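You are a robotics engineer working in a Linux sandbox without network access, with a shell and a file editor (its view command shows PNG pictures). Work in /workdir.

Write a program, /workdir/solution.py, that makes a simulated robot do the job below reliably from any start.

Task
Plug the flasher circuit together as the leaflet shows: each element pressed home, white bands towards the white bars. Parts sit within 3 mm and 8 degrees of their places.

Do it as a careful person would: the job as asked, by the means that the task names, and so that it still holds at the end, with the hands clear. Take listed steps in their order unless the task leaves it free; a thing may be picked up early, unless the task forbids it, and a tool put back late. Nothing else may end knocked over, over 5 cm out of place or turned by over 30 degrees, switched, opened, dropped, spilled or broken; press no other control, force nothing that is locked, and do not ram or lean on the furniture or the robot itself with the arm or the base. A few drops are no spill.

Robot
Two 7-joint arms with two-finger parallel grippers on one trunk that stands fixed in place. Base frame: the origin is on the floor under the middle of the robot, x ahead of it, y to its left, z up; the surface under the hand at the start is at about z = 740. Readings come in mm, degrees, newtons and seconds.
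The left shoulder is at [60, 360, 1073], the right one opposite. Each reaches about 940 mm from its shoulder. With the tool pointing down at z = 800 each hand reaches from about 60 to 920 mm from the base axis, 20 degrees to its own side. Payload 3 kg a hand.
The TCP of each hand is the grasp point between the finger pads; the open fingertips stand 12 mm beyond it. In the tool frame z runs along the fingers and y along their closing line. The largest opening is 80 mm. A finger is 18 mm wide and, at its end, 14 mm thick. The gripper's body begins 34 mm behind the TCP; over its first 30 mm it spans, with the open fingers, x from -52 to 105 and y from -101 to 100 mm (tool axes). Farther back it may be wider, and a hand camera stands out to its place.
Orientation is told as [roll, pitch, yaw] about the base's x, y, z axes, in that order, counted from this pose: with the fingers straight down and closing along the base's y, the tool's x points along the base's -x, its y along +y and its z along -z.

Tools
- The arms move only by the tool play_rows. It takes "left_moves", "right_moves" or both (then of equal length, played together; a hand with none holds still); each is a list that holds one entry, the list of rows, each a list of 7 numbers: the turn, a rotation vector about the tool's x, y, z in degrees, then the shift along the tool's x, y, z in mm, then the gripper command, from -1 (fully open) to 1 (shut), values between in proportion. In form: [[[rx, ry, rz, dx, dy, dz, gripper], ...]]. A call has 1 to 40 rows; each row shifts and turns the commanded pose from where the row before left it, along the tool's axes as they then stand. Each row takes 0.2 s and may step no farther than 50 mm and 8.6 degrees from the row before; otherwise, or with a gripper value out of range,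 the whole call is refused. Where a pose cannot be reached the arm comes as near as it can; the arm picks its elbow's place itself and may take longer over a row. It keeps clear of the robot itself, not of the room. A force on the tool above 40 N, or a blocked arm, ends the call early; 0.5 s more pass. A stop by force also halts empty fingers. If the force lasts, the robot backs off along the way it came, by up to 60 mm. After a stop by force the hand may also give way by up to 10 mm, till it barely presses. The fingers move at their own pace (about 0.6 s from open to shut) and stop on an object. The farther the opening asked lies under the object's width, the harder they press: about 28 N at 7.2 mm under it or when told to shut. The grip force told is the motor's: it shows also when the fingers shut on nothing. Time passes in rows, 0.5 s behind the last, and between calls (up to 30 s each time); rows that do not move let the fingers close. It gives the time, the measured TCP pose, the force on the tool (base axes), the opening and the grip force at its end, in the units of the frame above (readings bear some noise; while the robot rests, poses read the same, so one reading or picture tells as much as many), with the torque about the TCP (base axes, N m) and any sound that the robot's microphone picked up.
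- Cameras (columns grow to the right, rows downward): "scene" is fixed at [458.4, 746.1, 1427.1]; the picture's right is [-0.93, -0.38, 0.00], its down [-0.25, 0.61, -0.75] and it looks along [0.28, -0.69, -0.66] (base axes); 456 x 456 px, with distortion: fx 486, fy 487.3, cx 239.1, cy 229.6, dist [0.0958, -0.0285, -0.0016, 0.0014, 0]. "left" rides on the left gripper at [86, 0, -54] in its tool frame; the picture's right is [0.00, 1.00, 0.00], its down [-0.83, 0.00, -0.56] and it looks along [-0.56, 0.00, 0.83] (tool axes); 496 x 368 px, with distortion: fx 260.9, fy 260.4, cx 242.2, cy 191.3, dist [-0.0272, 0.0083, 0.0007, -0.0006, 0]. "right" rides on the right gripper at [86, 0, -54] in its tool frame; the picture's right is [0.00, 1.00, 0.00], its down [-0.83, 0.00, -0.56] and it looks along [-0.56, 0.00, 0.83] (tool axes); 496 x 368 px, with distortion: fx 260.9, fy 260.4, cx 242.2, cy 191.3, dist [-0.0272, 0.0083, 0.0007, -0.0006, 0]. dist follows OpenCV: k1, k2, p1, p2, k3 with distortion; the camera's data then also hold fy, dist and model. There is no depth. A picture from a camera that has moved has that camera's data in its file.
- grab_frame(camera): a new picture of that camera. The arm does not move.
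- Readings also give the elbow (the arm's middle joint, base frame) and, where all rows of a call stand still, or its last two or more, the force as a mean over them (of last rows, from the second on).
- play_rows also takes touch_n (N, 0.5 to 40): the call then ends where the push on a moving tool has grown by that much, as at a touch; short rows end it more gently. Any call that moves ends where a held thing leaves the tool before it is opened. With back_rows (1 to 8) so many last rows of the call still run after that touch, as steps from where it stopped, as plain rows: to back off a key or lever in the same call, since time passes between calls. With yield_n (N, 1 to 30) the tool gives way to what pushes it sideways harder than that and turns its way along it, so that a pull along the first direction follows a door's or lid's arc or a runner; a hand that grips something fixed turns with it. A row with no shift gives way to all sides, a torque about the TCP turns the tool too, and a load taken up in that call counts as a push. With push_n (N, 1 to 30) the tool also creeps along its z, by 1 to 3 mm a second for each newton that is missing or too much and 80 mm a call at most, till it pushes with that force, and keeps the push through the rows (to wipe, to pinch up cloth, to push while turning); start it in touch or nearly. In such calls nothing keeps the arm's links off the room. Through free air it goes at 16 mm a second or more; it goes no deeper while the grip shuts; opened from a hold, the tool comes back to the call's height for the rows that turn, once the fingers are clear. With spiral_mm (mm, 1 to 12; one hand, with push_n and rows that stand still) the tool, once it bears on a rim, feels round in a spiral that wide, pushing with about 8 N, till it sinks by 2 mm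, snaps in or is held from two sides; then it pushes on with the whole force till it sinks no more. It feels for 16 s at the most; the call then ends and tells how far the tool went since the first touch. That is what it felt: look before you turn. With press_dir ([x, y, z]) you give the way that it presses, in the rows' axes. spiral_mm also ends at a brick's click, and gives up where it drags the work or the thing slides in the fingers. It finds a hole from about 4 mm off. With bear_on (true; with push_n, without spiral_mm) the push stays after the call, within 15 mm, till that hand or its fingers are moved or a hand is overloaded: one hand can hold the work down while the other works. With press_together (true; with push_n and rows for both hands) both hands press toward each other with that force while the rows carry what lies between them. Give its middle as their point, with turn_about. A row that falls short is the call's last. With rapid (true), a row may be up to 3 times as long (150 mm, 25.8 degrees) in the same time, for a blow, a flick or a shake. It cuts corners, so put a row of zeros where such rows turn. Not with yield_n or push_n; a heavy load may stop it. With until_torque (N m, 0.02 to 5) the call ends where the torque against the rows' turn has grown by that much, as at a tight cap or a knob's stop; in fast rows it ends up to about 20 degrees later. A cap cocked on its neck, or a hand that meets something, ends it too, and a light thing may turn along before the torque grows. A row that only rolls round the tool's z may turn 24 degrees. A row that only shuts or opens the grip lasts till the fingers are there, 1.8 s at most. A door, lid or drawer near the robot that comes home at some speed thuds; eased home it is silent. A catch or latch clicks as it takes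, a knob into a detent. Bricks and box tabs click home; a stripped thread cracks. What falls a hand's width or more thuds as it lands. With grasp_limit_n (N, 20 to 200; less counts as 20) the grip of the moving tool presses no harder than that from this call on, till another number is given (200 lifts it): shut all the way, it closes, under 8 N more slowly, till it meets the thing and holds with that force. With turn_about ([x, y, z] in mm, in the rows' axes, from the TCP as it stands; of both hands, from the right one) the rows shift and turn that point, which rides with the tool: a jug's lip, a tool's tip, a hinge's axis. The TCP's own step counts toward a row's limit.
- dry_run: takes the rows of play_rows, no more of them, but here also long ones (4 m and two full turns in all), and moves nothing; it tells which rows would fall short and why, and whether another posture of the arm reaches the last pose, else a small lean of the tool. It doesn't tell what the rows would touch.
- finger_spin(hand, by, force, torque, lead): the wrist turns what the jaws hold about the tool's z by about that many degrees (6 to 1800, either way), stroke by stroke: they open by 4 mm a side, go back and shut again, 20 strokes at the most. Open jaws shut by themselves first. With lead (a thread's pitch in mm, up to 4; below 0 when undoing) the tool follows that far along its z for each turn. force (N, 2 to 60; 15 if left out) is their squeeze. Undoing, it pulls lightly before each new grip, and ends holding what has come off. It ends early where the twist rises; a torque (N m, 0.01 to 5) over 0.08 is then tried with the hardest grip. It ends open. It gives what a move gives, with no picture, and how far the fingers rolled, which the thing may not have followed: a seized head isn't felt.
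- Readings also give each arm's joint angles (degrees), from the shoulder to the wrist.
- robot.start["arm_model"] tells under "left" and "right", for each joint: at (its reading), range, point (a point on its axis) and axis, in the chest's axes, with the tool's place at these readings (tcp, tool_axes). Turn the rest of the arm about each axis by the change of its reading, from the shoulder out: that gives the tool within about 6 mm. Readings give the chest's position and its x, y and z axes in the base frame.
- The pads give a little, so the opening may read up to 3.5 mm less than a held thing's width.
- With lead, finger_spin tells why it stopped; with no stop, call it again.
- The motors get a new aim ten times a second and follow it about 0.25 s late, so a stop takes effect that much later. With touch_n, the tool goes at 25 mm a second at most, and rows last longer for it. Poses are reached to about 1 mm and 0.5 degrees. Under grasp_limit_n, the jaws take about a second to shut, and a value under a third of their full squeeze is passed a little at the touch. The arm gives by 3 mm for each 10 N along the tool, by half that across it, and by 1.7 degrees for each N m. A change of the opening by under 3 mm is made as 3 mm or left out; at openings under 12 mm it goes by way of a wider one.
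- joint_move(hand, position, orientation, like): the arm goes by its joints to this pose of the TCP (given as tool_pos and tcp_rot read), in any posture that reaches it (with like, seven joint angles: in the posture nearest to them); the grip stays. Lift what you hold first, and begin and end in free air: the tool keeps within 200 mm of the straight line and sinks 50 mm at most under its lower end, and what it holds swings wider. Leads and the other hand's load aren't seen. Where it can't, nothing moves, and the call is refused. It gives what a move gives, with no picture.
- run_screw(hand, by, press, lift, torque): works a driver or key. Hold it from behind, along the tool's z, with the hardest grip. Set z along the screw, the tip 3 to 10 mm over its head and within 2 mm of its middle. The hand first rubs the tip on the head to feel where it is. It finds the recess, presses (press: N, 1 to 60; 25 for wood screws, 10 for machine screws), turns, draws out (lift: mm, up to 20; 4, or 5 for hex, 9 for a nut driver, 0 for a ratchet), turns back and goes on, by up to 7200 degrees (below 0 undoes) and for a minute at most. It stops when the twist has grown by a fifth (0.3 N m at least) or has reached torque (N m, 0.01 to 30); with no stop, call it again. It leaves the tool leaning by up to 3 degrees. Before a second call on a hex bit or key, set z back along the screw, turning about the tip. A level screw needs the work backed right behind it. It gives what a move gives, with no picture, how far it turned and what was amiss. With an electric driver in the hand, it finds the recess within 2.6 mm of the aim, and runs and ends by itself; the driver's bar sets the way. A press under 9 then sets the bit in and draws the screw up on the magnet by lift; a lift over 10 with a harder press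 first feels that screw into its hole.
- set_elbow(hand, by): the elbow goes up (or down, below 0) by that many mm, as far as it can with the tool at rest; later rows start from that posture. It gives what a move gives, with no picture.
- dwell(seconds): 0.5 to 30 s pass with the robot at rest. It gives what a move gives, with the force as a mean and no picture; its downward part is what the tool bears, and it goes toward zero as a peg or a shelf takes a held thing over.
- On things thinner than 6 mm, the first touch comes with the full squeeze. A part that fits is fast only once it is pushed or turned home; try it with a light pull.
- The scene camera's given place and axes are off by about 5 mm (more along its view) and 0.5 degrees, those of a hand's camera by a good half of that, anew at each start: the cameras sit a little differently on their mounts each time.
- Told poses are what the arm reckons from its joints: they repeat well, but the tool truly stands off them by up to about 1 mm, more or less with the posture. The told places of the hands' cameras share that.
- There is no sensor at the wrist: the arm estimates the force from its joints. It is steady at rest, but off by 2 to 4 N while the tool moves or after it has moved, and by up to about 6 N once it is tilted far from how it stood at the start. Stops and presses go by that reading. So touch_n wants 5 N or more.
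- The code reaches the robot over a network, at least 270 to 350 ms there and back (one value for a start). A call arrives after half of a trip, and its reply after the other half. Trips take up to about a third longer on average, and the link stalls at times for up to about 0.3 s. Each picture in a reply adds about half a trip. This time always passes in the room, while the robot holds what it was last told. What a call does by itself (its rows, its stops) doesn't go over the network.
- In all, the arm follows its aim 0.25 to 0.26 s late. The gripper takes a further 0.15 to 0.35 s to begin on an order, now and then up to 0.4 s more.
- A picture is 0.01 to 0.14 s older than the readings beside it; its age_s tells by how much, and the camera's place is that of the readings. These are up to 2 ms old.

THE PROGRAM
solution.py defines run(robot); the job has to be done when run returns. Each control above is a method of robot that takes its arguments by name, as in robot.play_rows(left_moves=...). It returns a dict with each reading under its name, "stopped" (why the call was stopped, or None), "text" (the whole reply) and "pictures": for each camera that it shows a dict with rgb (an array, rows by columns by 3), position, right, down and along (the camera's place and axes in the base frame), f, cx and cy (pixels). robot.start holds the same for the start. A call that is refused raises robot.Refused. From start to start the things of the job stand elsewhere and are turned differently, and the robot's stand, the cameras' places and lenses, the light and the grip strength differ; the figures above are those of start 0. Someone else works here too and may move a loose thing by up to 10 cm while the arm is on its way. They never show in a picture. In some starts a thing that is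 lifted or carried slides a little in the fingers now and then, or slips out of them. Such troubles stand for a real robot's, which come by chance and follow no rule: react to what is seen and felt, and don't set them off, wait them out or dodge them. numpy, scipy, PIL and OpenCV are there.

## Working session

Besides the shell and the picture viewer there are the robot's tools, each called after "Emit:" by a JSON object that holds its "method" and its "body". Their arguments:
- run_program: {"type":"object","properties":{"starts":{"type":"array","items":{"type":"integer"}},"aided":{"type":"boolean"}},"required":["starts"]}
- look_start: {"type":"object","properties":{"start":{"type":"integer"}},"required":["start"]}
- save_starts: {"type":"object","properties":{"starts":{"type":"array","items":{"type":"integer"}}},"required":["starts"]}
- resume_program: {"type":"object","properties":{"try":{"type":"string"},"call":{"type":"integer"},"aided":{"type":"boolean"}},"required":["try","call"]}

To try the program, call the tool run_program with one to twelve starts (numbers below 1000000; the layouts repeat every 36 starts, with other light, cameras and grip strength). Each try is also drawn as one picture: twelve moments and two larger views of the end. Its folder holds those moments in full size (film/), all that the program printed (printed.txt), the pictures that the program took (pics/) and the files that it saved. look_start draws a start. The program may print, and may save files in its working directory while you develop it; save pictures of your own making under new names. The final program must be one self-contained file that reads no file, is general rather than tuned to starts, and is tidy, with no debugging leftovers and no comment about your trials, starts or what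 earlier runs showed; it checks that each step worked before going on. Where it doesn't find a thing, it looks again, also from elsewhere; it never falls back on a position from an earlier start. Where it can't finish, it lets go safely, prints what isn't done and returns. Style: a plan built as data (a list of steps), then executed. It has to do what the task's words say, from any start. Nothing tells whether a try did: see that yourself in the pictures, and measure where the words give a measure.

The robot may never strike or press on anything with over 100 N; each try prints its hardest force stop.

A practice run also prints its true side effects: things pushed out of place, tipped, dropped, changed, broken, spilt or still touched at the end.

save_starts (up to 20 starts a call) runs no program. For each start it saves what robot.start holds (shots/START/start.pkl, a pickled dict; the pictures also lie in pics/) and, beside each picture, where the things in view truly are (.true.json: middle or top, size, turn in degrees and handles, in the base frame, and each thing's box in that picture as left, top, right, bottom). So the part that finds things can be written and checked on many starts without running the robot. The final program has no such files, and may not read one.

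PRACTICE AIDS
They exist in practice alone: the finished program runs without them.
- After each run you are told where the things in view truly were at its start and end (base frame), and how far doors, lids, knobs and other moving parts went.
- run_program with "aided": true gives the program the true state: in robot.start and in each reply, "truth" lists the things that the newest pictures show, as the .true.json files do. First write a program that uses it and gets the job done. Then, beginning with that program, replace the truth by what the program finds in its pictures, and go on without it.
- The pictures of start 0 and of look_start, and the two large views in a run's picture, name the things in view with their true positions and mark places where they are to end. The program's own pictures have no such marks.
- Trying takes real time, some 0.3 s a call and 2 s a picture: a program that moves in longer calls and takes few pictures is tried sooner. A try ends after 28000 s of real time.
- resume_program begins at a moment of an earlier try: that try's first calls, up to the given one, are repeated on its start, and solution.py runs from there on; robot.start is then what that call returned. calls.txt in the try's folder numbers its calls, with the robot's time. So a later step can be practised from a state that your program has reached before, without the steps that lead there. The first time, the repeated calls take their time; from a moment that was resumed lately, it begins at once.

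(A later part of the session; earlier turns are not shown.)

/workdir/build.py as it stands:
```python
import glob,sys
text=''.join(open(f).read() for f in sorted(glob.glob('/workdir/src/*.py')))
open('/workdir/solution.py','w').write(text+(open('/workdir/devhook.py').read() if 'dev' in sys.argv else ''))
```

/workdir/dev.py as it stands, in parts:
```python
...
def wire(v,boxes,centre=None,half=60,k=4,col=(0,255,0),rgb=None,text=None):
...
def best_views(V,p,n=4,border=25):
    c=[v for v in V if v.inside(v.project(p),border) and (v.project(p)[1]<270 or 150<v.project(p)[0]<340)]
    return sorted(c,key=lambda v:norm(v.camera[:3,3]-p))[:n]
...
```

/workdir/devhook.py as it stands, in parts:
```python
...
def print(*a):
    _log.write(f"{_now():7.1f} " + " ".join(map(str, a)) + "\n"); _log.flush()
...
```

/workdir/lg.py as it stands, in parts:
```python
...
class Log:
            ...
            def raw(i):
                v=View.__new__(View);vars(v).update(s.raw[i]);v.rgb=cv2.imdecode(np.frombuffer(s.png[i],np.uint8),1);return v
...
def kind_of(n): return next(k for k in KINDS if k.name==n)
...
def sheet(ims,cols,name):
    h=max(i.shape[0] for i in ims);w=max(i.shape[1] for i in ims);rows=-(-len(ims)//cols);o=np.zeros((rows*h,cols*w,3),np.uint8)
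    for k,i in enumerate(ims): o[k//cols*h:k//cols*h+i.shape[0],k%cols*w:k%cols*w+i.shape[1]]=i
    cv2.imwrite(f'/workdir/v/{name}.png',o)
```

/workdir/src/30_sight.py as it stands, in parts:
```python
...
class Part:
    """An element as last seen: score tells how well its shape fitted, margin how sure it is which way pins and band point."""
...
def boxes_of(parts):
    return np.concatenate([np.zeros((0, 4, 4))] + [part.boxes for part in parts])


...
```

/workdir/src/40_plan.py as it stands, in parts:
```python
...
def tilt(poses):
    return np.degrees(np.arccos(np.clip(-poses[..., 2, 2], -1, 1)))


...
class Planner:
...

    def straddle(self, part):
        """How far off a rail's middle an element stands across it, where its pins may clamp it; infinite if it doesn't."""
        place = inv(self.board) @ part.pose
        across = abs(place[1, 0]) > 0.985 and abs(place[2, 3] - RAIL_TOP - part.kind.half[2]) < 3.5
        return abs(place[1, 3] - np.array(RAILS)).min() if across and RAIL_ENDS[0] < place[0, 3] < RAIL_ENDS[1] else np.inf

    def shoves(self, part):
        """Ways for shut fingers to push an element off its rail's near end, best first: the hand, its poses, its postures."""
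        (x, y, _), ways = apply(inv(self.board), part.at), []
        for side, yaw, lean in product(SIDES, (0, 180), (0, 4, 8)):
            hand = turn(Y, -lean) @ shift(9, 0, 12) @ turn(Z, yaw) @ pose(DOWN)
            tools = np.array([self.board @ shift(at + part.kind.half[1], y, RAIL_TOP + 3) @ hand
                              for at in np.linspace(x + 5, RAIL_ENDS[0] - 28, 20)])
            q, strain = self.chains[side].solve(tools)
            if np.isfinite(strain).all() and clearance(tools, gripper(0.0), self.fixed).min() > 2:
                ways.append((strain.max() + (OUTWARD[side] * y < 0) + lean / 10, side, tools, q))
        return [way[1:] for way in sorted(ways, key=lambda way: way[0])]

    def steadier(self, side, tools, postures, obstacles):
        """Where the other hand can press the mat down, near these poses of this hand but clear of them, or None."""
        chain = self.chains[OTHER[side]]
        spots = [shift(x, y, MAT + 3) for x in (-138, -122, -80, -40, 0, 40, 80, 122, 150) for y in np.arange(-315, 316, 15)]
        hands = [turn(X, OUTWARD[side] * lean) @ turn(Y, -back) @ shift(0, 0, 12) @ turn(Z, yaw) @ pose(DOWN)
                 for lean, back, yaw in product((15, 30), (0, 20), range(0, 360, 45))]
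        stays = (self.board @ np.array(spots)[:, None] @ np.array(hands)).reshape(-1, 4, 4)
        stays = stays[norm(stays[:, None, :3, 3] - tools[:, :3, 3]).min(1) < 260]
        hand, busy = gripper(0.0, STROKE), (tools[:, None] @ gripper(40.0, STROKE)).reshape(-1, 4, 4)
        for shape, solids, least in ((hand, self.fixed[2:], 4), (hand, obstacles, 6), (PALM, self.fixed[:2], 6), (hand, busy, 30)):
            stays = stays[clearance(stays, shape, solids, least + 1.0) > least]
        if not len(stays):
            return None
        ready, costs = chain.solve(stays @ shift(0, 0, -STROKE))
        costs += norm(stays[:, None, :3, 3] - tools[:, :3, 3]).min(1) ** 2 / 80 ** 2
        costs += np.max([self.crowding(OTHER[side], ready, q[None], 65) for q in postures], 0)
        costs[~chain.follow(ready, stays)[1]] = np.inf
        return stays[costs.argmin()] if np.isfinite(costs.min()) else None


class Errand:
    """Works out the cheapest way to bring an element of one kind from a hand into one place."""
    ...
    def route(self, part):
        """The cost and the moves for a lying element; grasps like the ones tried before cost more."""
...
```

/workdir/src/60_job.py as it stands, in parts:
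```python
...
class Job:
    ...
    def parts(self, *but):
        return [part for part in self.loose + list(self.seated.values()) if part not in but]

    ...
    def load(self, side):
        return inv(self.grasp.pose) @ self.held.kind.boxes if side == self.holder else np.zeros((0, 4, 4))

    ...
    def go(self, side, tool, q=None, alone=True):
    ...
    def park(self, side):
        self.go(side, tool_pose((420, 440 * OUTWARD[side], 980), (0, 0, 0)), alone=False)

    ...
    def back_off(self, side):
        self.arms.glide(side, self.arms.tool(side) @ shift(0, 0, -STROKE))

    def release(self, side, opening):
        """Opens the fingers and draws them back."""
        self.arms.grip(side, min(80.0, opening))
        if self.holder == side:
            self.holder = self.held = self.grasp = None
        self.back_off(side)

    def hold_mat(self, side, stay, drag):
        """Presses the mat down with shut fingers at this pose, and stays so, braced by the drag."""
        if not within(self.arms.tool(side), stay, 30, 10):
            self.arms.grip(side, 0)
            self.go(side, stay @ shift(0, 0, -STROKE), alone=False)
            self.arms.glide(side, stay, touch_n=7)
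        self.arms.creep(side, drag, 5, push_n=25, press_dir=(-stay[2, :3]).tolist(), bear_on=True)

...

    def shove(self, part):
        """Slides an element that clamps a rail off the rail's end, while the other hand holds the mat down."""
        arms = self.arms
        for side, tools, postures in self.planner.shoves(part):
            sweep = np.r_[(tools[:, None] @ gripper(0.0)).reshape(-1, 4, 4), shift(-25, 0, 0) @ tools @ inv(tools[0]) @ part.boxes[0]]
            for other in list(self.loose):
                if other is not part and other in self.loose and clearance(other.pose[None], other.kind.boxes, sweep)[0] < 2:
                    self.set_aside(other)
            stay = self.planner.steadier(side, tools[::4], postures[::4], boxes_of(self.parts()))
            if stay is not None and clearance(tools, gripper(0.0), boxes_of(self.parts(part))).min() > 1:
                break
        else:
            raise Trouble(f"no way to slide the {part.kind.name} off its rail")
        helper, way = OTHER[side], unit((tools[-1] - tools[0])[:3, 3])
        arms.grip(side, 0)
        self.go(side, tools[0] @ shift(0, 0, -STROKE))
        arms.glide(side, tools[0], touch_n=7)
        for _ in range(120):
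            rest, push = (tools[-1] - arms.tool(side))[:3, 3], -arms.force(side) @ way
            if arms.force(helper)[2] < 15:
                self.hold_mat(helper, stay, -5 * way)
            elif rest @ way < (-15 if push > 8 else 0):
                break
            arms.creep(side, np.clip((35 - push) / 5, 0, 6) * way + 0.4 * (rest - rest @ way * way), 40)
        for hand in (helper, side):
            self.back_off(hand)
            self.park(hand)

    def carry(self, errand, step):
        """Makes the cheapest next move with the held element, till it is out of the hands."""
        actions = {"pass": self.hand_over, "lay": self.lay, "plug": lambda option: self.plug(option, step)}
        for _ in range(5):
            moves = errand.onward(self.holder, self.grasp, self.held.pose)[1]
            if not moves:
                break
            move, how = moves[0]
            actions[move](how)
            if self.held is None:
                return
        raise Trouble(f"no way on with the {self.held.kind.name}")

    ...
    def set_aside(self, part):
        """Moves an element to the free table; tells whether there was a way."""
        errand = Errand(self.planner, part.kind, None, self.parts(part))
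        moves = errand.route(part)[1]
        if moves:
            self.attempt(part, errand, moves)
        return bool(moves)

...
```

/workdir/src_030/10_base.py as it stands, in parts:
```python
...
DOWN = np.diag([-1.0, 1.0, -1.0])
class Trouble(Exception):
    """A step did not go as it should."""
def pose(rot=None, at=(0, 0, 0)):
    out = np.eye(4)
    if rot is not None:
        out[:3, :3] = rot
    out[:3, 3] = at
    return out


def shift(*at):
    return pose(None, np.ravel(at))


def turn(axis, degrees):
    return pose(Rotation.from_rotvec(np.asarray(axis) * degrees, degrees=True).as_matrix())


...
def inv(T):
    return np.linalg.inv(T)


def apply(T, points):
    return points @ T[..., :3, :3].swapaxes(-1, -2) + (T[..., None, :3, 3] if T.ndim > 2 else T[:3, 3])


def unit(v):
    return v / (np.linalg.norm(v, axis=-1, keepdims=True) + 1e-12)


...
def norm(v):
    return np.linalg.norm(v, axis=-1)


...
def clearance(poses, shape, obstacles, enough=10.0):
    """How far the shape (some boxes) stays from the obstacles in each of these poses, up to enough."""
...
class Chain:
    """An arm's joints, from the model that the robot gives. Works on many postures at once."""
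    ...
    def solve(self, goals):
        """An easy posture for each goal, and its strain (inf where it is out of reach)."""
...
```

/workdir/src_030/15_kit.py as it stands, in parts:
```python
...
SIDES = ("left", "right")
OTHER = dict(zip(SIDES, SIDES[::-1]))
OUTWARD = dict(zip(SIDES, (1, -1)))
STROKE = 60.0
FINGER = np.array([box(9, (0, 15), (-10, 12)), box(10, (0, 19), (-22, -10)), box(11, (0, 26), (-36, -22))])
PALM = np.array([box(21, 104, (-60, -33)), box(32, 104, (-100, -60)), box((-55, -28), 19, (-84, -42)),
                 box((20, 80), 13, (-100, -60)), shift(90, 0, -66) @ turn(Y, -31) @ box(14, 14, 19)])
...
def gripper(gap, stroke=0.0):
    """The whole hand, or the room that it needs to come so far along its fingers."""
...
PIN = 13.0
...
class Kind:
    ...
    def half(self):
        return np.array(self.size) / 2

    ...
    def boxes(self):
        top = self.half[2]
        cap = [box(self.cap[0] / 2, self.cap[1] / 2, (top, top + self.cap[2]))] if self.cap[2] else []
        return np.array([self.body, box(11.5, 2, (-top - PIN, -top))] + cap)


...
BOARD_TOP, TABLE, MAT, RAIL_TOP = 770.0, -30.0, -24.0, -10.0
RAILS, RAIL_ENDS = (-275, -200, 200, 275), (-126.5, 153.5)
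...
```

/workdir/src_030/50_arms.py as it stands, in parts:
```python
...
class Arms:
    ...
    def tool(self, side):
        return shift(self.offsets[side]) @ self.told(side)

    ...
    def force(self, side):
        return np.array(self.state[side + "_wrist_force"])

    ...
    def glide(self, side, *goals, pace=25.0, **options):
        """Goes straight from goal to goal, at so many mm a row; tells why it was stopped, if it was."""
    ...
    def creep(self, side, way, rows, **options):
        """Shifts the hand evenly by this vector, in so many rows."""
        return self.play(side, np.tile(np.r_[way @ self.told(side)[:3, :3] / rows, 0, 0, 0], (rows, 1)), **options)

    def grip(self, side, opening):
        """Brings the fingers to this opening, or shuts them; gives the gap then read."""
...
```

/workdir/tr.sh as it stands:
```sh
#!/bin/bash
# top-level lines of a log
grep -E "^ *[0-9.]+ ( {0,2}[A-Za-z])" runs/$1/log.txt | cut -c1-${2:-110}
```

```bash
cd /workdir && sed -n '92,122p' runs/032_start137/log.txt | sed 's/the force on the tool passed its limit.*heard/F40 /' | cut -c1-200; ./tr.sh 032_start137 120 | head -50
```

```text
  847.7       shove at [-116.8 -200.     6.2] [16.1  3.1  5.1] [-21.    4.6  26.1]
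  856.5       shove at [-120.3 -200.4    6.3] [17.4 -4.7  5.3] [-20.6   5.2  26. ]
  865.4       shove at [-126.6 -199.4    8.1] [10.2 -0.3 10.2] [-19.7   3.8  25.2]
  868.0       play right stopped: stopped in row 9 (right hand): F40  None [ 0.3 -0.7  1.8] [-130.3 -199.1    7. ]
  868.0       shove at [-130.3 -199.1    7. ] [ 0.3 -0.7  1.8] [-7.6  2.7  7.7]
  869.9       press 25 None heard None | None | z 759.3 [-26.4   6.5  26.7]
  876.8       play right stopped: stopped in row 31 (right hand): F40  None [0.1 0.6 0. ] [-132.6 -199.4    7.3]
  876.8       shove at [-132.6 -199.4    7.3] [0.1 0.6 0. ] [-6.3  0.1  6.9]
  878.6       press 25 None heard None | stopped in row 5 (right hand): the force on the tool passed its limit at 40 N (the readings are from after the stop); the commanded pose is now the measured on
  883.1       play right stopped: stopped in row 19 (right hand): F40  None [1.4 0.8 0.8] [-136.1 -199.5    8.8]
  883.1       shove at [-136.1 -199.5    8.8] [1.4 0.8 0.8] [-3.   1.1  1.7]
  885.0       press 25 None heard None | None | z 759.3 [-24.4   8.8  25.4]
  888.0       play right stopped: stopped in row 12 (right hand): F40  None [0.4 0.5 2.4] [-137.9 -199.     9.3]
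  888.0       shove at [-137.9 -199.     9.3] [0.4 0.5 2.4] [-6.8  2.   5.4]
  890.4       press 25 None heard None | None | z 759.8 [-26.5   6.4  26.5]
  893.9       play right stopped: stopped in row 14 (right hand): F40  None [ 0.5 -0.2  1.4] [-140.  -198.6    9.8]
  893.9       shove at [-140.  -198.6    9.8] [ 0.5 -0.2  1.4] [-8.2  2.9  6.4]
  896.2       press 25 None heard None | None | z 760.0 [-24.    7.2  24.8]
  901.4       play right stopped: stopped in row 22 (right hand): F40  None [-0.8  0.3  0.4] [-144.2 -198.9   11.3]
  901.4       shove at [-144.2 -198.9   11.3] [-0.8  0.3  0.4] [-5.3  0.8  4.9]
  903.2       press 25 None heard None | None | z 759.8 [-25.9   7.1  24.5]
  906.7       play right stopped: stopped in row 13 (right hand): F40  None [-1.   3.3  4.6] [-146.3 -198.6   10.5]
  906.7       shove at [-146.3 -198.6   10.5] [-1.   3.3  4.6] [-7.5  3.2  7.2]
  908.5       press 25 None heard None | None | z 759.9 [-27.5   7.4  25.1]
  912.9       play right stopped: stopped in row 18 (right hand): F40  None [0.8 0.7 1.5] [-149.3 -198.2    9.9]
  912.9       shove at [-149.3 -198.2    9.9] [0.8 0.7 1.5] [-7.1  2.5  6.7]
  914.8       press 25 None heard None | None | z 760.1 [-28.4   8.7  25.5]
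  923.6       shove at [-153.4 -198.2    9.7] [1.  0.8 0.4] [-24.2   5.5  22.2]
 1024.7 board [699.4  20.9 769.8] -1.98 {'left': array([-0.2,  0.3,  0.2]), 'right': array([ 0.2, -0.3,  0. ])}
 1024.7     search 16 -> [('red l', [-202.0, -260.0, -21.0], 1.18, 0.52), ('green', [-28.0, 200.0, -1.0], 1.44, 0.68), ('diode', [124.0, -321.0, -15.0], 1.19, 0.65), ('suppl', [181.0, 268.0, -5.0], 0.
 1024.7     examine
   84.0 board [699.6  25.6 769.4] 0.1 {'left': array([-0.3,  0.3, -0. ]), 'right': array([ 0.3, -0.3,  0.1])}
  135.8   yellow resistor: slide it off its rail
  135.8   fuse, right hand: pick, pass, lay
 1024.7 board [699.4  20.9 769.8] -1.98 {'left': array([-0.2,  0.3,  0.2]), 'right': array([ 0.2, -0.3,  0. ])}
 1052.9   link, left hand: pick, lay
 1084.9   link, left hand: pick, pass, plug
 1136.5   link, left hand: pick, lay
 1169.3   link, right hand: pick, pass, plug
 1229.6   link, left hand: pick, pass, plug
 1283.9   yellow resistor, right hand: pick, pass, plug
 1343.5   yellow resistor, left hand: pick, plug
 1361.1   the yellow resistor is not in the fingers
 1392.9   yellow resistor, right hand: pick, lay
 1410.3   the yellow resistor is not in the fingers
 1449.6   yellow resistor, right hand: pick, lay
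 1472.4   the right arm was stopped on its way: stopped (right hand): the held thing left the tool; the commanded pose i
 1494.0   yellow resistor, right hand: pick, lay
 1534.5   the yellow resistor is not in the fingers
 1576.0   yellow resistor, right hand: pick, lay
 1586.0   the fingers did not get round the yellow resistor
 1618.0   yellow resistor, right hand: pick, lay
 1640.0   the yellow resistor is not in the fingers
 1656.1   yellow resistor, right hand: pick, lay
 1676.4   the yellow resistor is not in the fingers
 1719.4   yellow resistor, right hand: pick, lay
 1741.3   the yellow resistor is stuck
 1759.6   yellow resistor, right hand: pick, lay
 1790.2   the yellow resistor is stuck
 1802.7   yellow resistor, right hand: pick, lay
 1813.3   the fingers did not get round the yellow resistor
 1825.9 Step place failed: the yellow resistor could not be plugged in
 1825.9   orange resistor, right hand: pick, lay
 1851.8   orange resistor, right hand: pick, pass, plug
 1902.8   the sockets are not to be seen where they should be
 2110.6   orange resistor, left hand: pick, pass, plug
 2206.4   the pins of the orange resistor do not find their sockets
 2229.9   orange resistor, right hand: pick, pass, plug
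 2326.9   the pins of the orange resistor do not find their sockets
 2351.3   orange resistor, left hand: pick, pass, plug
 2437.8   the pins of the orange resistor do not find their sockets
 2461.2   orange resistor, left hand: pick, pass, plug
 2550.2   the pins of the orange resistor do not find their sockets
 2557.5   the orange resistor is not in the fingers
 2575.5   a look is left out: the right arm was stopped on its way: stopped (right hand): the held thing left the tool; 
 2664.3   orange resistor, right hand: pick, pass, plug
 2753.6   the pins of the orange resistor do not find their sockets
 2778.6   orange resistor, right hand: pick, pass, plug
 2874.4   the pins of the orange resistor do not find their sockets
 2898.9   orange resistor, right hand: pick, pass, plug
 2995.4   the pins of the orange resistor do not find their sockets
```

```bash
cd /workdir && cat lg.py; grep -n "fit capac\|search 16" runs/032_start117/log.txt | sed -n '1,12p' | cut -c1-130; grep -n "fit yellow" runs/032_start137/log.txt | sed -n '1,14p' | cut -c1-130; grep -o "('capac[^)]*)" runs/032_start117/log.txt | head -4;  grep -o "('yello[^)]*)" runs/032_start137/log.txt | head -4
```

```text
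from dev import *
class Log:
    def __init__(s,run):
        s.views={};s.fits=[];f=open(f'/workdir/runs/{run}/log.pkl','rb');s.png={};s.raw={}
        while True:
            try: r=pickle.load(f)
            except EOFError: break
            if r[1]=='view': s.raw[r[2]]=dict(r[3],t=r[0]);s.png[r[2]]=r[4]
            elif r[1]=='cal':
                s.board,s.mounts,s.offsets=r[2:5]
                for i,t,c in r[5]: s.raw[i].update(tool=t,camera=c)
            else: s.fits.append(r)
        if not hasattr(s,'board'):
            cf=f'/workdir/runs/{run}/cal2.pkl'
            def raw(i):
                v=View.__new__(View);vars(v).update(s.raw[i]);v.rgb=cv2.imdecode(np.frombuffer(s.png[i],np.uint8),1);return v
            if not os.path.exists(cf): pickle.dump(calibrate([(s.raw[i]['side'],raw(i)) for i in (1,2,3,4,5,6,7,16,17,18,19,20)],find_board([raw(1),raw(2)])),open(cf,'wb'))
            s.board,s.mounts,s.offsets=pickle.load(open(cf,'rb'))
            for i in range(1,29): r=s.raw[i];r['tool']=shift(s.offsets[r['side']])@r['tool'];r['camera']=r['tool']@s.mounts[r['side']]
    def v(s,i):
        if i not in s.views:
            v=View.__new__(View);vars(v).update(s.raw[i]);v.rgb=cv2.imdecode(np.frombuffer(s.png[i],np.uint8),1);even_out(v,s.board);s.views[i]=v
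        return s.views[i]
    def of(s,i): return [r for r in s.fits if i in r[2]]
def kind_of(n): return next(k for k in KINDS if k.name==n)
def show(L,i,half=None,k=2,boxes=True,centre=None):
    v=L.v(i);R=L.of(i);bs=[]
    if R:
        r=R[-1];T=r[-3];bs=list(T@kind_of(r[3]).boxes[:1]);centre=T[:3,3] if centre is None else centre
    return wire(v,bs if boxes else [],centre if half else None,half or 60,k,text=f'{i} t{v.t:.0f}')
def sheet(ims,cols,name):
    h=max(i.shape[0] for i in ims);w=max(i.shape[1] for i in ims);rows=-(-len(ims)//cols);o=np.zeros((rows*h,cols*w,3),np.uint8)
    for k,i in enumerate(ims): o[k//cols*h:k//cols*h+i.shape[0],k%cols*w:k%cols*w+i.shape[1]]=i
    cv2.imwrite(f'/workdir/v/{name}.png',o)
2:   88.2     search 16 -> [('red l', [-191.0, -311.0, -21.0], 1.37, 0.48), ('green', [-25.0, 200.0, -0.0], 1.46, 0.61), ('diode',
103:  950.4     search 16 -> [('red l', [-200.0, -308.0, -21.0], 1.35, 0.4), ('green', [-28.0, 200.0, -1.0], 1.51, 0.66), ('diode'
264: 1816.8       fit capacitor v[142, 143, 144] [-114.6  281.2  -12.9] s1.15 m0.28
271: 1844.7       fit capacitor v[146, 147, 148] [ 114.7 -167.   -15. ] s1.12 m0.29
302: 2021.9       fit capacitor v[159, 160, 161] [-270.3   81.   -21.1] s1.23 m0.40
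343: 2258.4       fit capacitor v[197, 198, 199] [-245.7   79.7   -8.3] s1.09 m0.25
350: 2284.8       fit capacitor v[201, 202, 203] [-245.6   79.6   -8.2] s1.03 m0.07
380: 2426.6       fit capacitor v[212, 213, 214] [-201.7  177.    -8.1] s1.09 m0.22
407: 2565.8       fit capacitor v[223, 224, 225] [-174.5  176.5  -21.4] s1.25 m0.48
425: 2642.9       fit capacitor v[231, 232, 233] [-224.4   78.5  -21.3] s1.24 m0.49
460: 2841.2       fit capacitor v[260, 261, 262] [-200.7  177.3   -8.3] s1.09 m0.28
481: 2937.9       fit capacitor v[267, 268, 269] [-239.5   95.2  -12.4] s1.02 m0.46
265: 1601.9       fit yellow resistor v[131, 132, 133] [-126.  -214.4  -14.4] s1.21 m0.46
312: 1759.6       fit yellow resistor v[152, 153, 154] [-120.4 -209.   -14. ] s1.26 m0.49
325: 1802.7       fit yellow resistor v[156, 157, 158] [-119.4 -213.9  -13.7] s1.21 m0.46
336: 1825.9       fit yellow resistor v[160, 161, 162] [-119.4 -214.   -13.7] s1.19 m0.43
('capac', [65.0, 275.0, -0.0], 1.08, 0.18)
('capac', [105.0, -169.0, -15.0], 1.06, 0.19)
('capac', [-140.0, 274.0, -13.0], 1.12, 0.46)
('capac', [104.0, -168.0, -15.0], 1.06, 0.26)
('yello', [-240.0, -13.0, -21.0], 1.24, 0.63)
('yello', [81.0, -200.0, -0.0], 1.32, 0.4)
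('yello', [-239.0, -17.0, -21.0], 1.25, 0.69)
('yello', [-138.0, -200.0, -14.0], 1.23, 0.58)
```

```bash
cd /workdir && export OMP_NUM_THREADS=1 && python - <<'EOF'
from lg import *
ims=[]
for run,kn,rel in (('032_start117','capacitor',(-140,274,-13)),('032_start137','yellow resistor',(-138,-200,-14))):
    L=Log(run);p=apply(L.board,np.array(rel,float))
    V=[i for i in L.raw if 860<L.raw[i]['t']<1025 and (run[-3:]=='137' or L.raw[i]['t']<951) ]
    c=best_views([L.v(i) for i in V],p,4)
    for v in c: ims.append(wire(v,[],p,35,4,text=f'{v.id}'))
    for r in L.fits:
        if r[1]=='fit' and r[3]==kn and r[0]>900 and norm(r[-3][:3,3]-p)<8: print(run,(inv(L.board)@r[-3]).round(2)[:3],r[-2:]);
sheet(ims,4,'end')
EOF
```

```text
032_start117 [[  -0.      0.11   -0.99 -140.47]
 [  -1.     -0.03   -0.    274.44]
 [  -0.03    0.99    0.11  -13.42]] (np.float64(1.1169130305173176), np.float64(0.4565879290245069))
032_start137 [[   0.      0.1    -1.   -138.36]
 [  -1.      0.     -0.   -200.  ]
 [   0.      1.      0.1   -14.22]] (np.float64(1.229959503071655), np.float64(0.5835880185372495))
```

View /workdir/v/end.png

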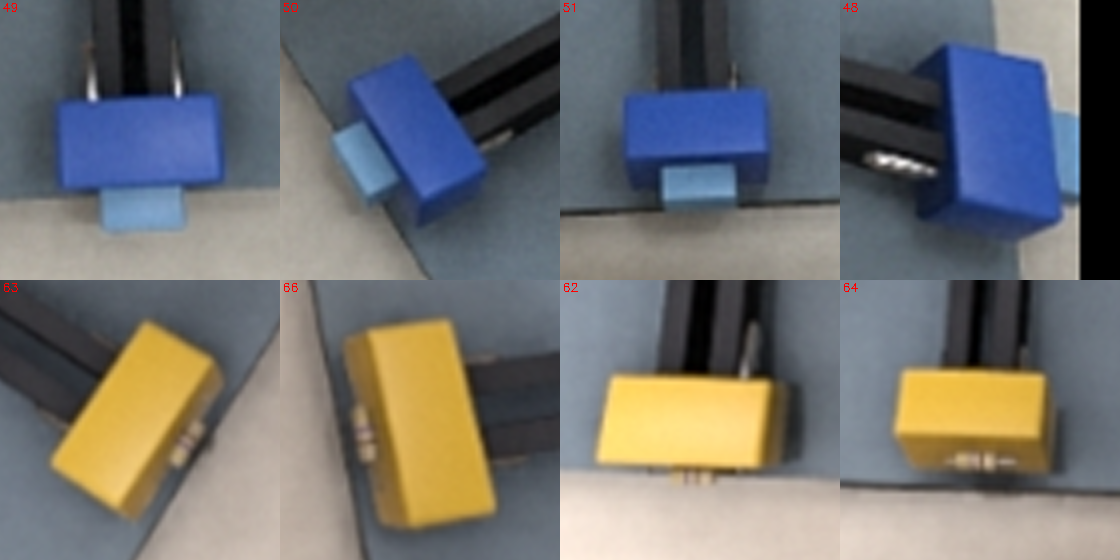

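```bash
cd /workdir && for r in 020_start9 021_start9 022_start9 023_start9 024_start9; do echo == $r; wc -l runs/$r/printed.txt; cut -c1-170 runs/$r/printed.txt | head -24; done
```

```text
== 020_start9
15 runs/020_start9/printed.txt
['stopped', 'text', 'time_s', 'left_tool_pos', 'left_tcp_rot', 'left_wrist_force', 'left_ft_torque', 'left_finger_gap', 'left_grasp_force', 'left_joint angles', 'left_elb
left (1, 0, -1, 0) [715.23 200.11 777.36]
round [-0.2  0.   0.2] [-0.07 -0.16  0.16]
gap 17.5 [-2.4  1.1 -0.1] [-0.11 -0.38  0.12]
[{"name": "supply block", "centre": [622.0, 190.0, 764.0], "size": [28.0, 54.0, 33.0], "yaw": -3.0, "tilt": 8, "foot_top_z": [743.0, 784.0]}, {"name": "fuse element", "ce
5 [ 0.76  0.16  0.43  0.4   0.37 -0.31] [ 3.4  3.7 -0.5] [-0.39  0.06  0.18] 18.2 None
10 [ 0.78  1.08 -0.72  0.4  -0.12 -0.16] [2.8 3.4 0.6] [-0.67  0.11  0.3 ] 18.6 None
15 [ 0.29  1.85 -1.41  0.2   0.13 -0.19] [1.8 1.6 0.3] [0.09 0.11 0.25] 19.4 None
20 [ 0.    2.87 -2.5  -0.1  -0.21 -0.29] [2.7 3.4 3.8] [-0.23 -0.21  0.07] 19.4 None
25 [-0.07  4.29 -6.57  1.   -0.13 -0.14] [-2.4  2.1 14.3] [-0.18  0.92  0.18] 16.3 None
30 [ -0.77  10.65 -12.02   1.79  -0.56  -0.13] [-0.4  4.3  3. ] [-0.46 -0.28  0.03] 8.0 stopped in row 2 (left hand): the force on the tool passed its limit at 40 N (the 
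up 4 [ 3.3  3.8 22.4] [-0.27  0.96  0.09] 8.0
up 8 [-6.   2.6  8.1] [-0.36 -0.12  0.1 ] 0.0
up 14 [-3.7 -1.9 13.8] [-0.14 -0.11  0.12] 0.0
up 25 [-1.1  1.1  0.2] [-0.21 -0.28  0.06] 0.0
== 021_start9
10 runs/021_start9/printed.txt
[('capac', [715.0, 200.0, 768.0], 89.0, 0), ('link ', [682.0, 236.0, 752.0], -81.0, 90)]
4 [-0.11 -0.64  0.11] [-3.3 -0.8 -1. ] [ 0.1  -0.09  0.14] None [('capac', [715.0, 200.0, 767.0], 90.0, 0), ('link ', [682.0, 236.0, 752.0], -81.0, 90)]
7 [-2.31 -1.24 -1.09] [-10.    1.3   1.5] [-0.25  0.05 -0.04] None [('capac', [716.0, 200.0, 767.0], 90.0, 0), ('link ', [683.0, 236.0, 752.0], -81.0, 90)]
10 [-3.21 -1.04 -1.29] [-12.   -0.2  -0.8] [ 0.09 -0.04  0.3 ] None [('capac', [718.0, 200.0, 767.0], 89.0, 0), ('link ', [684.0, 236.0, 752.0], -81.0, 90)]
13 [-3.41 -1.14 -0.79] [-11.7   0.4  -3.6] [-0.19 -0.42  0.09] None [('capac', [721.0, 200.0, 767.0], 89.0, 0), ('link ', [686.0, 236.0, 752.0], -81.0, 90)]
16 [-3.31 -1.64 -1.09] [-12.8   1.9   1.4] [-0.21  0.09  0.07] None [('capac', [724.0, 200.0, 767.0], 89.0, 0), ('link ', [688.0, 236.0, 752.0], -81.0, 90)]
20 [-3.81 -1.54 -0.69] [-13.5   1.4   0.9] [-0.4   0.03  0.03] None [('capac', [728.0, 200.0, 767.0], 89.0, 0), ('link ', [690.0, 236.0, 752.0], -81.0, 90)]
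25 [-3.41 -2.04 -0.29] [-15.8   1.5   1.9] [-0.03 -0.06  0.14] None [('capac', [733.0, 199.0, 767.0], 89.0, 0), ('link ', [694.0, 236.0, 752.0], -81.0, 90)]
30 [ 1.59 -0.24 -0.69] [-15.1   1.7  -0.5] [-0.28 -0.07  0.15] None [('capac', [743.0, 198.0, 767.0], 88.0, 0), ('link ', [702.0, 236.0, 752.0], -82.0, 90)]
[('capac', [744.0, 198.0, 768.0], 88.0, 0), ('link ', [704.0, 236.0, 752.0], -82.0, 90)]
== 022_start9
11 runs/022_start9/printed.txt
[('capac', [715.0, 200.0, 768.0], 89.0, 0), ('link ', [682.0, 236.0, 752.0], -81.0, 90)]
3 [-0.41 -0.24 -0.39] [-7.7  6.4  5.9] [0.52 0.37 0.29] None [('capac', [715.0, 200.0, 767.0], 90.0, 0), ('link ', [682.0, 236.0, 752.0], -81.0, 90)]
4 [-0.91  0.66 -0.59] [-4.8  0.8  0. ] [-0.05 -0.12  0.02] None [('capac', [716.0, 200.0, 767.0], 90.0, 0), ('link ', [683.0, 236.0, 752.0], -81.0, 90)]
5 [-1.01  0.16 -0.69] [-4.9  1.7 -2.9] [-0.19  0.01  0.04] None [('capac', [717.0, 200.0, 767.0], 90.0, 1), ('link ', [683.0, 236.0, 752.0], -81.0, 90)]
6 [-1.41 -0.24 -0.29] [-4.   1.8 -1.6] [-0.3  -0.27  0.07] None [('capac', [718.0, 200.0, 767.0], 90.0, 1), ('link ', [683.0, 236.0, 752.0], -81.0, 90)]
7 [-1.31 -0.24 -0.29] [-8.1 -2.7  0. ] [-0.53  0.37 -0.01] None [('capac', [718.0, 200.0, 767.0], 90.0, 1), ('link ', [683.0, 236.0, 752.0], -81.0, 90)]
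8 [-1.41 -0.04 -0.39] [-6.5  0.1 -1.6] [-0.52 -0.09  0.16] None [('capac', [719.0, 200.0, 767.0], 90.0, 1), ('link ', [683.0, 236.0, 752.0], -81.0, 90)]
9 [-1.51 -0.24 -0.79] [-5.3 -0.1 -0.4] [-0.07 -0.08  0.03] None [('capac', [720.0, 200.0, 767.0], 90.0, 1), ('link ', [683.0, 236.0, 752.0], -81.0, 90)]
10 [-1.81 -0.14 -0.39] [-8.7  3.3  0.1] [-0.01  0.08  0.13] None [('capac', [721.0, 200.0, 767.0], 90.0, 1), ('link ', [684.0, 236.0, 752.0], -81.0, 90)]
12 [-2.61 -0.54 -1.19] [-6.6  0.9 -2.8] [-0.26 -0.24  0.07] None [('capac', [722.0, 200.0, 767.0], 90.0, 1), ('link ', [684.0, 236.0, 752.0], -81.0, 90)]
[('capac', [722.0, 200.0, 768.0], 90.0, 0), ('link ', [684.0, 236.0, 752.0], -81.0, 90)]
== 023_start9
12 runs/023_start9/printed.txt
[[  33.56   46.3   -15.77  120.2    13.66  -22.58 -168.09]] [0.43] [0.77 0.   0.64]
[('capac', [715.0, 200.0, 768.0], 89.0, 0), ('link ', [682.0, 236.0, 752.0], -81.0, 90)]
[-0.36  0.54 -0.3   0.13 -0.   -0.15] [ 0.5  1.  -2. ] [-0.22 -0.14  0.15]
10 3.8 [ 0.63  0.66 -0.1 ] [-1.3  1.7 -1.4] [-0.29 -0.19 -0.03] stopped in row 15 (left hand): the force on the tool passed its limit at 40 N (the reading [('capac', [716
15 2.5 [ 1.93 -1.34  0.1 ] [ 0.   1.8 -0.1] [-0.33 -0.04  0.21] stopped in row 6 (left hand): the force on the tool passed its limit at 40 N (the readings [('capac', [718
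15 2.3 [ 2.23 -1.64 -0.3 ] [-1.7  1.7  0.6] [-0.28 -0.12  0.  ] stopped in row 5 (left hand): the force on the tool passed its limit at 40 N (the readings [('capac', [718
20 2.3 [ 4.43 -1.94 -0.1 ] [-4.2 -0.3  0.5] [0.   0.01 0.15] stopped in row 5 (left hand): the force on the tool passed its limit at 40 N (the readings [('capac', [720.0,
20 2.2 [ 4.93 -1.54 -0.1 ] [-1.6  1.5 -2.1] [-0.18 -0.34  0.21] stopped in row 4 (left hand): the force on the tool passed its limit at 40 N (the readings [('capac', [721
20 2.0 [ 5.63 -3.54 -0.2 ] [-2.9  1.3  0.3] [-0.34 -0.18  0.06] stopped in row 3 (left hand): the force on the tool passed its limit at 40 N (the readings [('capac', [721
22 1.9 [ 5.93 -3.14 -0.1 ] [-3.1  3.2  0.7] [-0.41 -0.15 -0.05] stopped in row 3 (left hand): the force on the tool passed its limit at 40 N (the readings [('capac', [722
22 2.1 [ 6.23 -3.54  0.4 ] [-0.7  1.  -0.4] [-0.32 -0.28  0.28] stopped in row 4 (left hand): the force on the tool passed its limit at 40 N (the readings [('capac', [722
[('capac', [722.0, 200.0, 767.0], 90.0, 0), ('link ', [687.0, 236.0, 752.0], -81.0, 90)]
== 024_start9
15 runs/024_start9/printed.txt
[[ 42.75  46.61  -0.    98.     0.    35.39 -47.25]] [0.] [-0. -1.  0.]
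Traceback (most recent call last):
  File "/workdir/exp6.py", line 9, in run
    arms.grip(other,0);job.go(other,shift(0,0,50)@hold,q[0],alone=False)
                       ~~~~~~^^^^^^^^^^^^^^^^^^^^^^^^^^^^^^^^^^^^^^^^^^^
  File "/workdir/src/60_job.py", line 61, in go
    self.arms.travel(side, tool, q, self.solids(side), self.load(side))
    ~~~~~~~~~~~~~~~~^^^^^^^^^^^^^^^^^^^^^^^^^^^^^^^^^^^^^^^^^^^^^^^^^^^
  File "/workdir/src/50_arms.py", line 126, in travel
    raise Trouble(f"no clear way for the {side} arm")
dev.Trouble: no clear way for the right arm
```

```bash
cd /workdir && ls exp*.py; for r in 019_start9 019_start10 025_start9 025_start10 026_start9 027_start9; do echo == $r; f=runs/$r/printed.txt; [ -s runs/$r/log.txt ] && f=runs/$r/log.txt; wc -l $f; grep -v "refit\|search\|fit " $f | cut -c1-130 | head -22; done
```

```text
exp1.py
exp2.py
exp3.py
exp4.py
exp5.py
exp6.py
exp_pull.py
== 019_start9
11 runs/019_start9/printed.txt
at [ 64.62 275.53  -0.04] [ 0.02  1.   -0.  ] 1.1075962686665246 0.09245773044101147
left (0, 0, -1, 0)
round [-0.3  1.2 -0.8] [-0.2  -0.33  0.15]
gap 35.3 [-2.7  1.4  3.8] [ 0.06 -0.18  0.02]
2 2.5 [-0.8  0.8  1.4] [ 0.05 -0.2   0.07] 35.3
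4 4.3 [ 2.   0.9 -0.2] [-0.16  0.03  0.16] 35.3
6 6.1 [ 0.9  7.  -3.2] [ 0.24 -0.02  0.18] 35.3
9 8.8 [ 1.2  2.6 -0.9] [ 0.06 -0.18  0.17] 35.0
14 16.8 [0.1 2.8 3.8] [-0.18 -0.34 -0.01] 17.5
20 18.1 [ 2.1 -0.3 -4.2] [-0.12 -0.22 -0.09] 16.7
== 019_start10
11 runs/019_start10/printed.txt
at [  58.22 -199.8    -0.66] [-0.02  1.   -0.01] 0.8549971242125859 0.06019720090703906
right (0, 0, -1, 0)
round [0.4 0.8 1. ] [-0.22  0.04  0.12]
gap 35.3 [-1.3  0.4  5.3] [-0.21  0.07 -0.21]
2 2.7 [0.7 0.8 2.8] [-0.21  0.02 -0.21] 35.3
4 4.1 [ 0.5  1.3 -1.8] [-0.35  0.04  0.  ] 35.3
6 6.1 [-0.9  1.4 -0.1] [-0.13  0.1   0.05] 35.0
9 8.3 [ 0.2  0.  -1.1] [ 0.07 -0.11 -0.18] 35.0
14 14.4 [0.7 0.3 0.7] [ 0.02 -0.02 -0.05] 25.7
20 20.4 [0.1 0.4 0.9] [-0.03  0.08  0.06] 0.0
== 025_start9
29 runs/025_start9/log.txt
   84.5 board [650.1 -75.3 770.2] -0.11 {'left': array([-0.2, -0.2, -0.2]), 'right': array([0.2, 0.2, 0.1])}
   84.5     examine
  113.9     examine
  130.8     comb
  130.8   capacitor: slide it off its rail
  130.8 Traceback (most recent call last):
  File "solution.py", line 1970, in run
    _run(robot)
    ~~~~^^^^^^^
  File "solution.py", line 1898, in run
    if not carry_out(job, *entry) and (entry in PREPARATION or job.held is not None):
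           ~~~~~~~~~^^^^^^^^^^^^^
  File "solution.py", line 1888, in carry_out
    action(job, *arguments)
    ~~~~~~^^^^^^^^^^^^^^^^^
  File "solution.py", line 1818, in free_the_rails
    self.shove(part)
    ~~~~~~~~~~^^^^^^
  File "solution.py", line 1678, in shove
    sweep = np.r_[(tools[:, None] @ gripper(0.0)).reshape(-1, 4, 4), (tools @ inv(tools[0]))[:, None] @ part.boxes[0]]
            ~~~~~^^^^^^^^^^^^^^^^^^^^^^^^^^^^^^^^^^^^^^^^^^^^^^^^^^^^^^^^^^^^^^^^^^^^^^^^^^^^^^^^^^^^^^^^^^^^^^^^^^^^^
== 025_start10
25 runs/025_start10/log.txt
   87.9 board [649.9 -24.9 770.1] -0.06 {'left': array([ 0.1,  0.2, -0.1]), 'right': array([-0.1, -0.2,  0.1])}
   87.9     comb
   87.9   fuse: slide it off its rail
   87.9 Traceback (most recent call last):
  File "solution.py", line 1970, in run
    _run(robot)
    ~~~~^^^^^^^
  File "solution.py", line 1898, in run
    if not carry_out(job, *entry) and (entry in PREPARATION or job.held is not None):
           ~~~~~~~~~^^^^^^^^^^^^^
  File "solution.py", line 1888, in carry_out
    action(job, *arguments)
    ~~~~~~^^^^^^^^^^^^^^^^^
  File "solution.py", line 1818, in free_the_rails
    self.shove(part)
    ~~~~~~~~~~^^^^^^
  File "solution.py", line 1678, in shove
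    sweep = np.r_[(tools[:, None] @ gripper(0.0)).reshape(-1, 4, 4), (tools @ inv(tools[0]))[:, None] @ part.boxes[0]]
            ~~~~~^^^^^^^^^^^^^^^^^^^^^^^^^^^^^^^^^^^^^^^^^^^^^^^^^^^^^^^^^^^^^^^^^^^^^^^^^^^^^^^^^^^^^^^^^^^^^^^^^^^^^
    res = self.concatenate(tuple(objs), axis=axis)
ValueError: all the input arrays must have same number of dimensions, but the array at index 0 has 3 dimension(s) and the array at
== 026_start9
25 runs/026_start9/log.txt
   88.5 board [650.1 -75.2 770.1] -0.1 {'left': array([-0.2, -0.2, -0.1]), 'right': array([0.2, 0.2, 0.1])}
   88.5     examine
  117.2     examine
  134.0     comb
  134.0   capacitor: slide it off its rail
  141.1       shut left 0.0
  150.9       shut right 0.0
  155.3       swing False None
  155.3       swing False None
  155.3       swing False None
  155.3       swing False None
  160.9       swing False None
  160.9       swing False None
  160.9       swing False None
  160.9       swing False None
  163.2       swing False None
  163.2       swing False None
  163.2       swing False None
  163.2       swing False None
  163.2 Step free_the_rails failed: no clear way for the right arm
  173.8 Not done: link at (80, -45), link at (-78, -45), yellow resistor at (48, 25), yellow resistor at (48, -115), orange resist
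  173.8 END wall 200 cpu 25
== 027_start9
18 runs/027_start9/printed.txt
[692.57 200.17 776.77] [ 14.2  42.7   0.  102.   -0.3  35.2  14.5] [327.1, 292.9, 1249.0]
[[ 326.  293. 1249.]
 [ 397.  275. 1183.]
 [ 467.  257. 1116.]
 [ 537.  239. 1050.]
 [ 607.  222.  984.]
 [ 692.  200.  992.]
 [ 692.  200.  947.]
 [ 692.  200.  902.]]
60 90 25 [0.] apart 191.0 hands 106.0 armhand [171.] [171.] ok [-1.  0.  1.  0. -1. -0.  1.]
110 90 25 [0.] apart 145.0 hands 56.0 armhand [125.] [137.] ok [ 1. -0. -1. -0.  1.  1. -0.]
160 90 25 [0.] apart 101.0 hands 44.0 armhand [82.] [112.] ok [ 1. -0. -1. -0.  1.  1. -0.]
160 90 0 [0.] apart 26.0 hands 44.0 armhand [58.] [91.] it found no way there; nothing moved
160 270 35 [0.] apart 120.0 hands 44.0 armhand [64.] [118.] ok [ 0.  0. -0. -0.  0.  0. -0.]
205 90 25 [0.] apart 64.0 hands 44.0 armhand [49.] [91.] ok [-1.  0.  1.  0. -0. -0.  0.]
205 90 35 [0.01] apart 82.0 hands 44.0 armhand [57.] [101.] ok [ 1. -0. -1. -0.  1.  1. -1.]
251 45 25 [0.] apart 29.0 hands 16.0 armhand [44.] [61.] it found no way there; nothing moved
251 90 35 [0.01] apart 48.0 hands 12.0 armhand [31.] [67.] it found no way there; nothing moved
```

```bash
cd /workdir && export OMP_NUM_THREADS=1 && python - <<'EOF'
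p='/workdir/src/40_plan.py';s=open(p).read()
old=s[s.index("    def straddle(self, part):"):s.index("    def steadier(self")]
new='''    def straddle(self, part):
        """How far off a rail's middle an element's pins reach across it, where they may clamp it; infinite if they don't."""
        place = inv(self.board) @ part.pose
        x, y, z = apply(place, (2 - PIN - part.kind.half[2]) * Z)
        across = abs(place[1, 0]) > 0.985 and z < RAIL_TOP and RAIL_ENDS[0] < x < RAIL_ENDS[1]
        return abs(y - np.array(RAILS)).min() if across else np.inf

    def shoves(self, part):
        """Ways for the fingers, astride a rail, to push an element off its near end: the hand, its poses, its postures."""
        (x, y, _), ways = apply(inv(self.board), part.at), []
        for side, yaw, lean in product(SIDES, (0, 180), (0, 4, 8)):
            hand = turn(Y, -lean) @ shift(9, 0, 12) @ turn(Z, yaw) @ pose(DOWN)
            tools = np.array([self.board @ shift(at + part.kind.half[1], y, MAT + 4) @ hand
                              for at in np.linspace(x + 6, RAIL_ENDS[0] - 28, 20)])
            q, strain = self.chains[side].solve(tools)
            if np.isfinite(strain).all() and clearance(tools, gripper(FORK), self.fixed).min() > 2:
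                ways.append((strain.max() + (OUTWARD[side] * y < 0) + lean / 10, side, tools, q))
        return [way[1:] for way in sorted(ways, key=lambda way: way[0])]

'''
s=s.replace(old,new)
open(p,'w').write(s)
p='/workdir/src/15_kit.py';s=open(p).read()
s=s.replace("STROKE = 60.0\n","STROKE = 60.0\nFORK = 26.0  # An opening that passes either side of a rail and of an element's pins.\n")
open(p,'w').write(s)
p='/workdir/src/60_job.py';s=open(p).read()
old=s[s.index("    def shove(self, part):"):s.index("    def carry(self")]
new='''    def shove(self, part):
        """Clears the way for an element that clamps a rail, and slides it off the rail's end."""
        for side, tools, postures in self.planner.shoves(part):
            sweep = np.r_[(tools[:, None] @ gripper(FORK)).reshape(-1, 4, 4), shift(-25, 0, 0) @ tools @ inv(tools[0]) @ part.boxes[0]]
            for other in list(self.loose):
                if other is not part and other in self.loose and clearance(other.pose[None], other.kind.boxes, sweep)[0] < 2:
                    self.set_aside(other)
            stay = self.planner.steadier(side, tools[::4], postures[::4], boxes_of(self.parts()))
            if stay is not None and clearance(tools, gripper(FORK), boxes_of(self.parts(part))).min() > 1:
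                return self.push_along(side, tools[0], tools[-1], stay)
        raise Trouble(f"no way to slide the {part.kind.name} off its rail")

    def push_along(self, side, start, end, stay):
        """Pushes from pose to pose, as slowly as keeps the force moderate, while the other hand holds the mat down."""
        arms, helper, way = self.arms, OTHER[side], unit((end - start)[:3, 3])
        arms.grip(side, FORK)
        self.go(side, start @ shift(0, 0, -STROKE))
        arms.glide(side, start, touch_n=7)
        for _ in range(150):
            rest, push = (end - arms.tool(side))[:3, 3], -arms.force(side) @ way
            if arms.force(helper)[2] < 15:
                self.hold_mat(helper, stay, -5 * way)
            elif rest @ way < (-10 if push > 8 else 0):
                break
            arms.creep(side, np.clip((42 - push) / 8, 0, 4) * way + 0.4 * (rest - rest @ way * way), 40)
        for hand, opening in ((helper, 0), (side, FORK + 8)):
            self.release(hand, opening)
            self.park(hand)

'''
s=s.replace(old,new)
open(p,'w').write(s)
EOF
cat > t_shove.py <<'EOF'
from lg import *
for run,s in (('032_start117',9),('032_start118',10),('032_start137',29)):
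    f=open(f'runs/{run}/log.pkl','rb');B=None;fits=[]
    while True:
        r=pickle.load(f)
        if r[1]=='cal':
            if B is not None: break
            B=r[2]
        elif r[1]=='fit' and B is not None and r[0]<135: fits.append(r)
    P=[]
    for r in sorted(fits,key=lambda r:-r[-2]):
        p=Part(kind_of(r[3]),r[-3],r[-2],r[-1])
        if p.score>.6 and all(norm(p.at-o.at)>13 for o in P): P.append(p)
    st=pickle.load(open(f'shots/{s}/start.pkl','rb'));pl=Planner({h:Chain(st,h) for h in SIDES},B)
    part=min(P,key=pl.straddle);print(run,len(P),part.kind.name,sorted(round(float(pl.straddle(p)),1) for p in P)[:3])
    for side,tools,q in pl.shoves(part)[:2]:
        sweep = np.r_[(tools[:, None] @ gripper(FORK)).reshape(-1, 4, 4), shift(-25, 0, 0) @ tools @ inv(tools[0]) @ part.boxes[0]]
        way=[o for o in P if o is not part and clearance(o.pose[None], o.kind.boxes, sweep)[0] < 2]
        r=pl.steadier(side,tools[::4],q[::4],boxes_of(o for o in P if o not in way))
        print('  ',side,apply(inv(B),tools[[0,-1],:3,3]).ravel().round(),tools[0,:3,0].round(1),[(o.kind.name,apply(inv(B),o.at).round(),round(float(Errand(pl,o.kind,None,[x for x in P if x is not o]).route(o)[0]),1)) for o in way],None if r is None else (apply(inv(B),r[:3,3]).round(),round(tilt(r))))
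EOF
python t_shove.py; for s in 117 137; do grep -n "" runs/032_start$s/calls.txt | awk -F'[ \t]+' '{print}' | sed -n '1,3p' | cut -c1-120; done
```

```text
032_start117 15 capacitor [0.0, 8.2, 32.9]
   left [  89.  275.   -8. -136.  275.   -8.] [-1.  0.  0.] [('link', array([ 26., 310., -17.]), 9.9), ('supply', array([-28., 265.,   1.]), 9.3)] (array([-122.,   57.,   -9.]), 15)
   left [  89.  275.   -8. -136.  275.   -8.] [ 1. -0.  0.] [('link', array([ 26., 310., -17.]), 9.9), ('supply', array([-28., 265.,   1.]), 9.3)] (array([-122.,   57.,   -9.]), 15)
032_start118 16 fuse [0.4, 25.5, inf]
   right [  82. -200.   -8. -137. -200.   -8.] [ 1. -0.  0.] [('red lamp', array([ -68., -166.,  -15.]), 9.5), ('diode', array([   2., -252.,  -15.]), 8.8)] (array([-122.,   18.,   -9.]), 15)
   right [  82. -200.   -8. -137. -200.   -8.] [-1.  0.  0.] [('red lamp', array([ -68., -166.,  -15.]), 9.5), ('diode', array([   2., -252.,  -15.]), 8.8)] (array([-122.,   18.,   -9.]), 15)
032_start137 16 yellow resistor [0.2, 48.9, 152.8]
   right [ 105. -200.   -8. -137. -200.   -8.] [-1. -0.  0.] [('fuse', array([ -24., -200.,   -1.]), 9.6)] (array([-122.,  -12.,   -9.]), 15)
   right [ 105. -200.   -8. -137. -200.   -8.] [1. 0. 0.] [('fuse', array([ -24., -200.,   -1.]), 9.6)] (array([-122.,  -12.,   -9.]), 15)
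1:1 1.7 s joint_move
2:2 2.0 s grab_frame
3:3 3.7 s joint_move
1:1 1.4 s joint_move
2:2 1.7 s grab_frame
3:3 3.5 s joint_move
```

```bash
cd /workdir && export OMP_NUM_THREADS=1 && python - <<'EOF'
p='/workdir/src/60_job.py';s=open(p).read()
s=s.replace('''        for hand, opening in ((helper, 0), (side, FORK + 8)):
            self.release(hand, opening)
            self.park(hand)
''','''        for hand in (helper, side):
            self.back_off(hand)
            self.park(hand)
''')
open(p,'w').write(s)
EOF
python build.py dev && echo 'PLAN[:] = PLAN[:4]' >> solution.py
```

```text
(no output)
```

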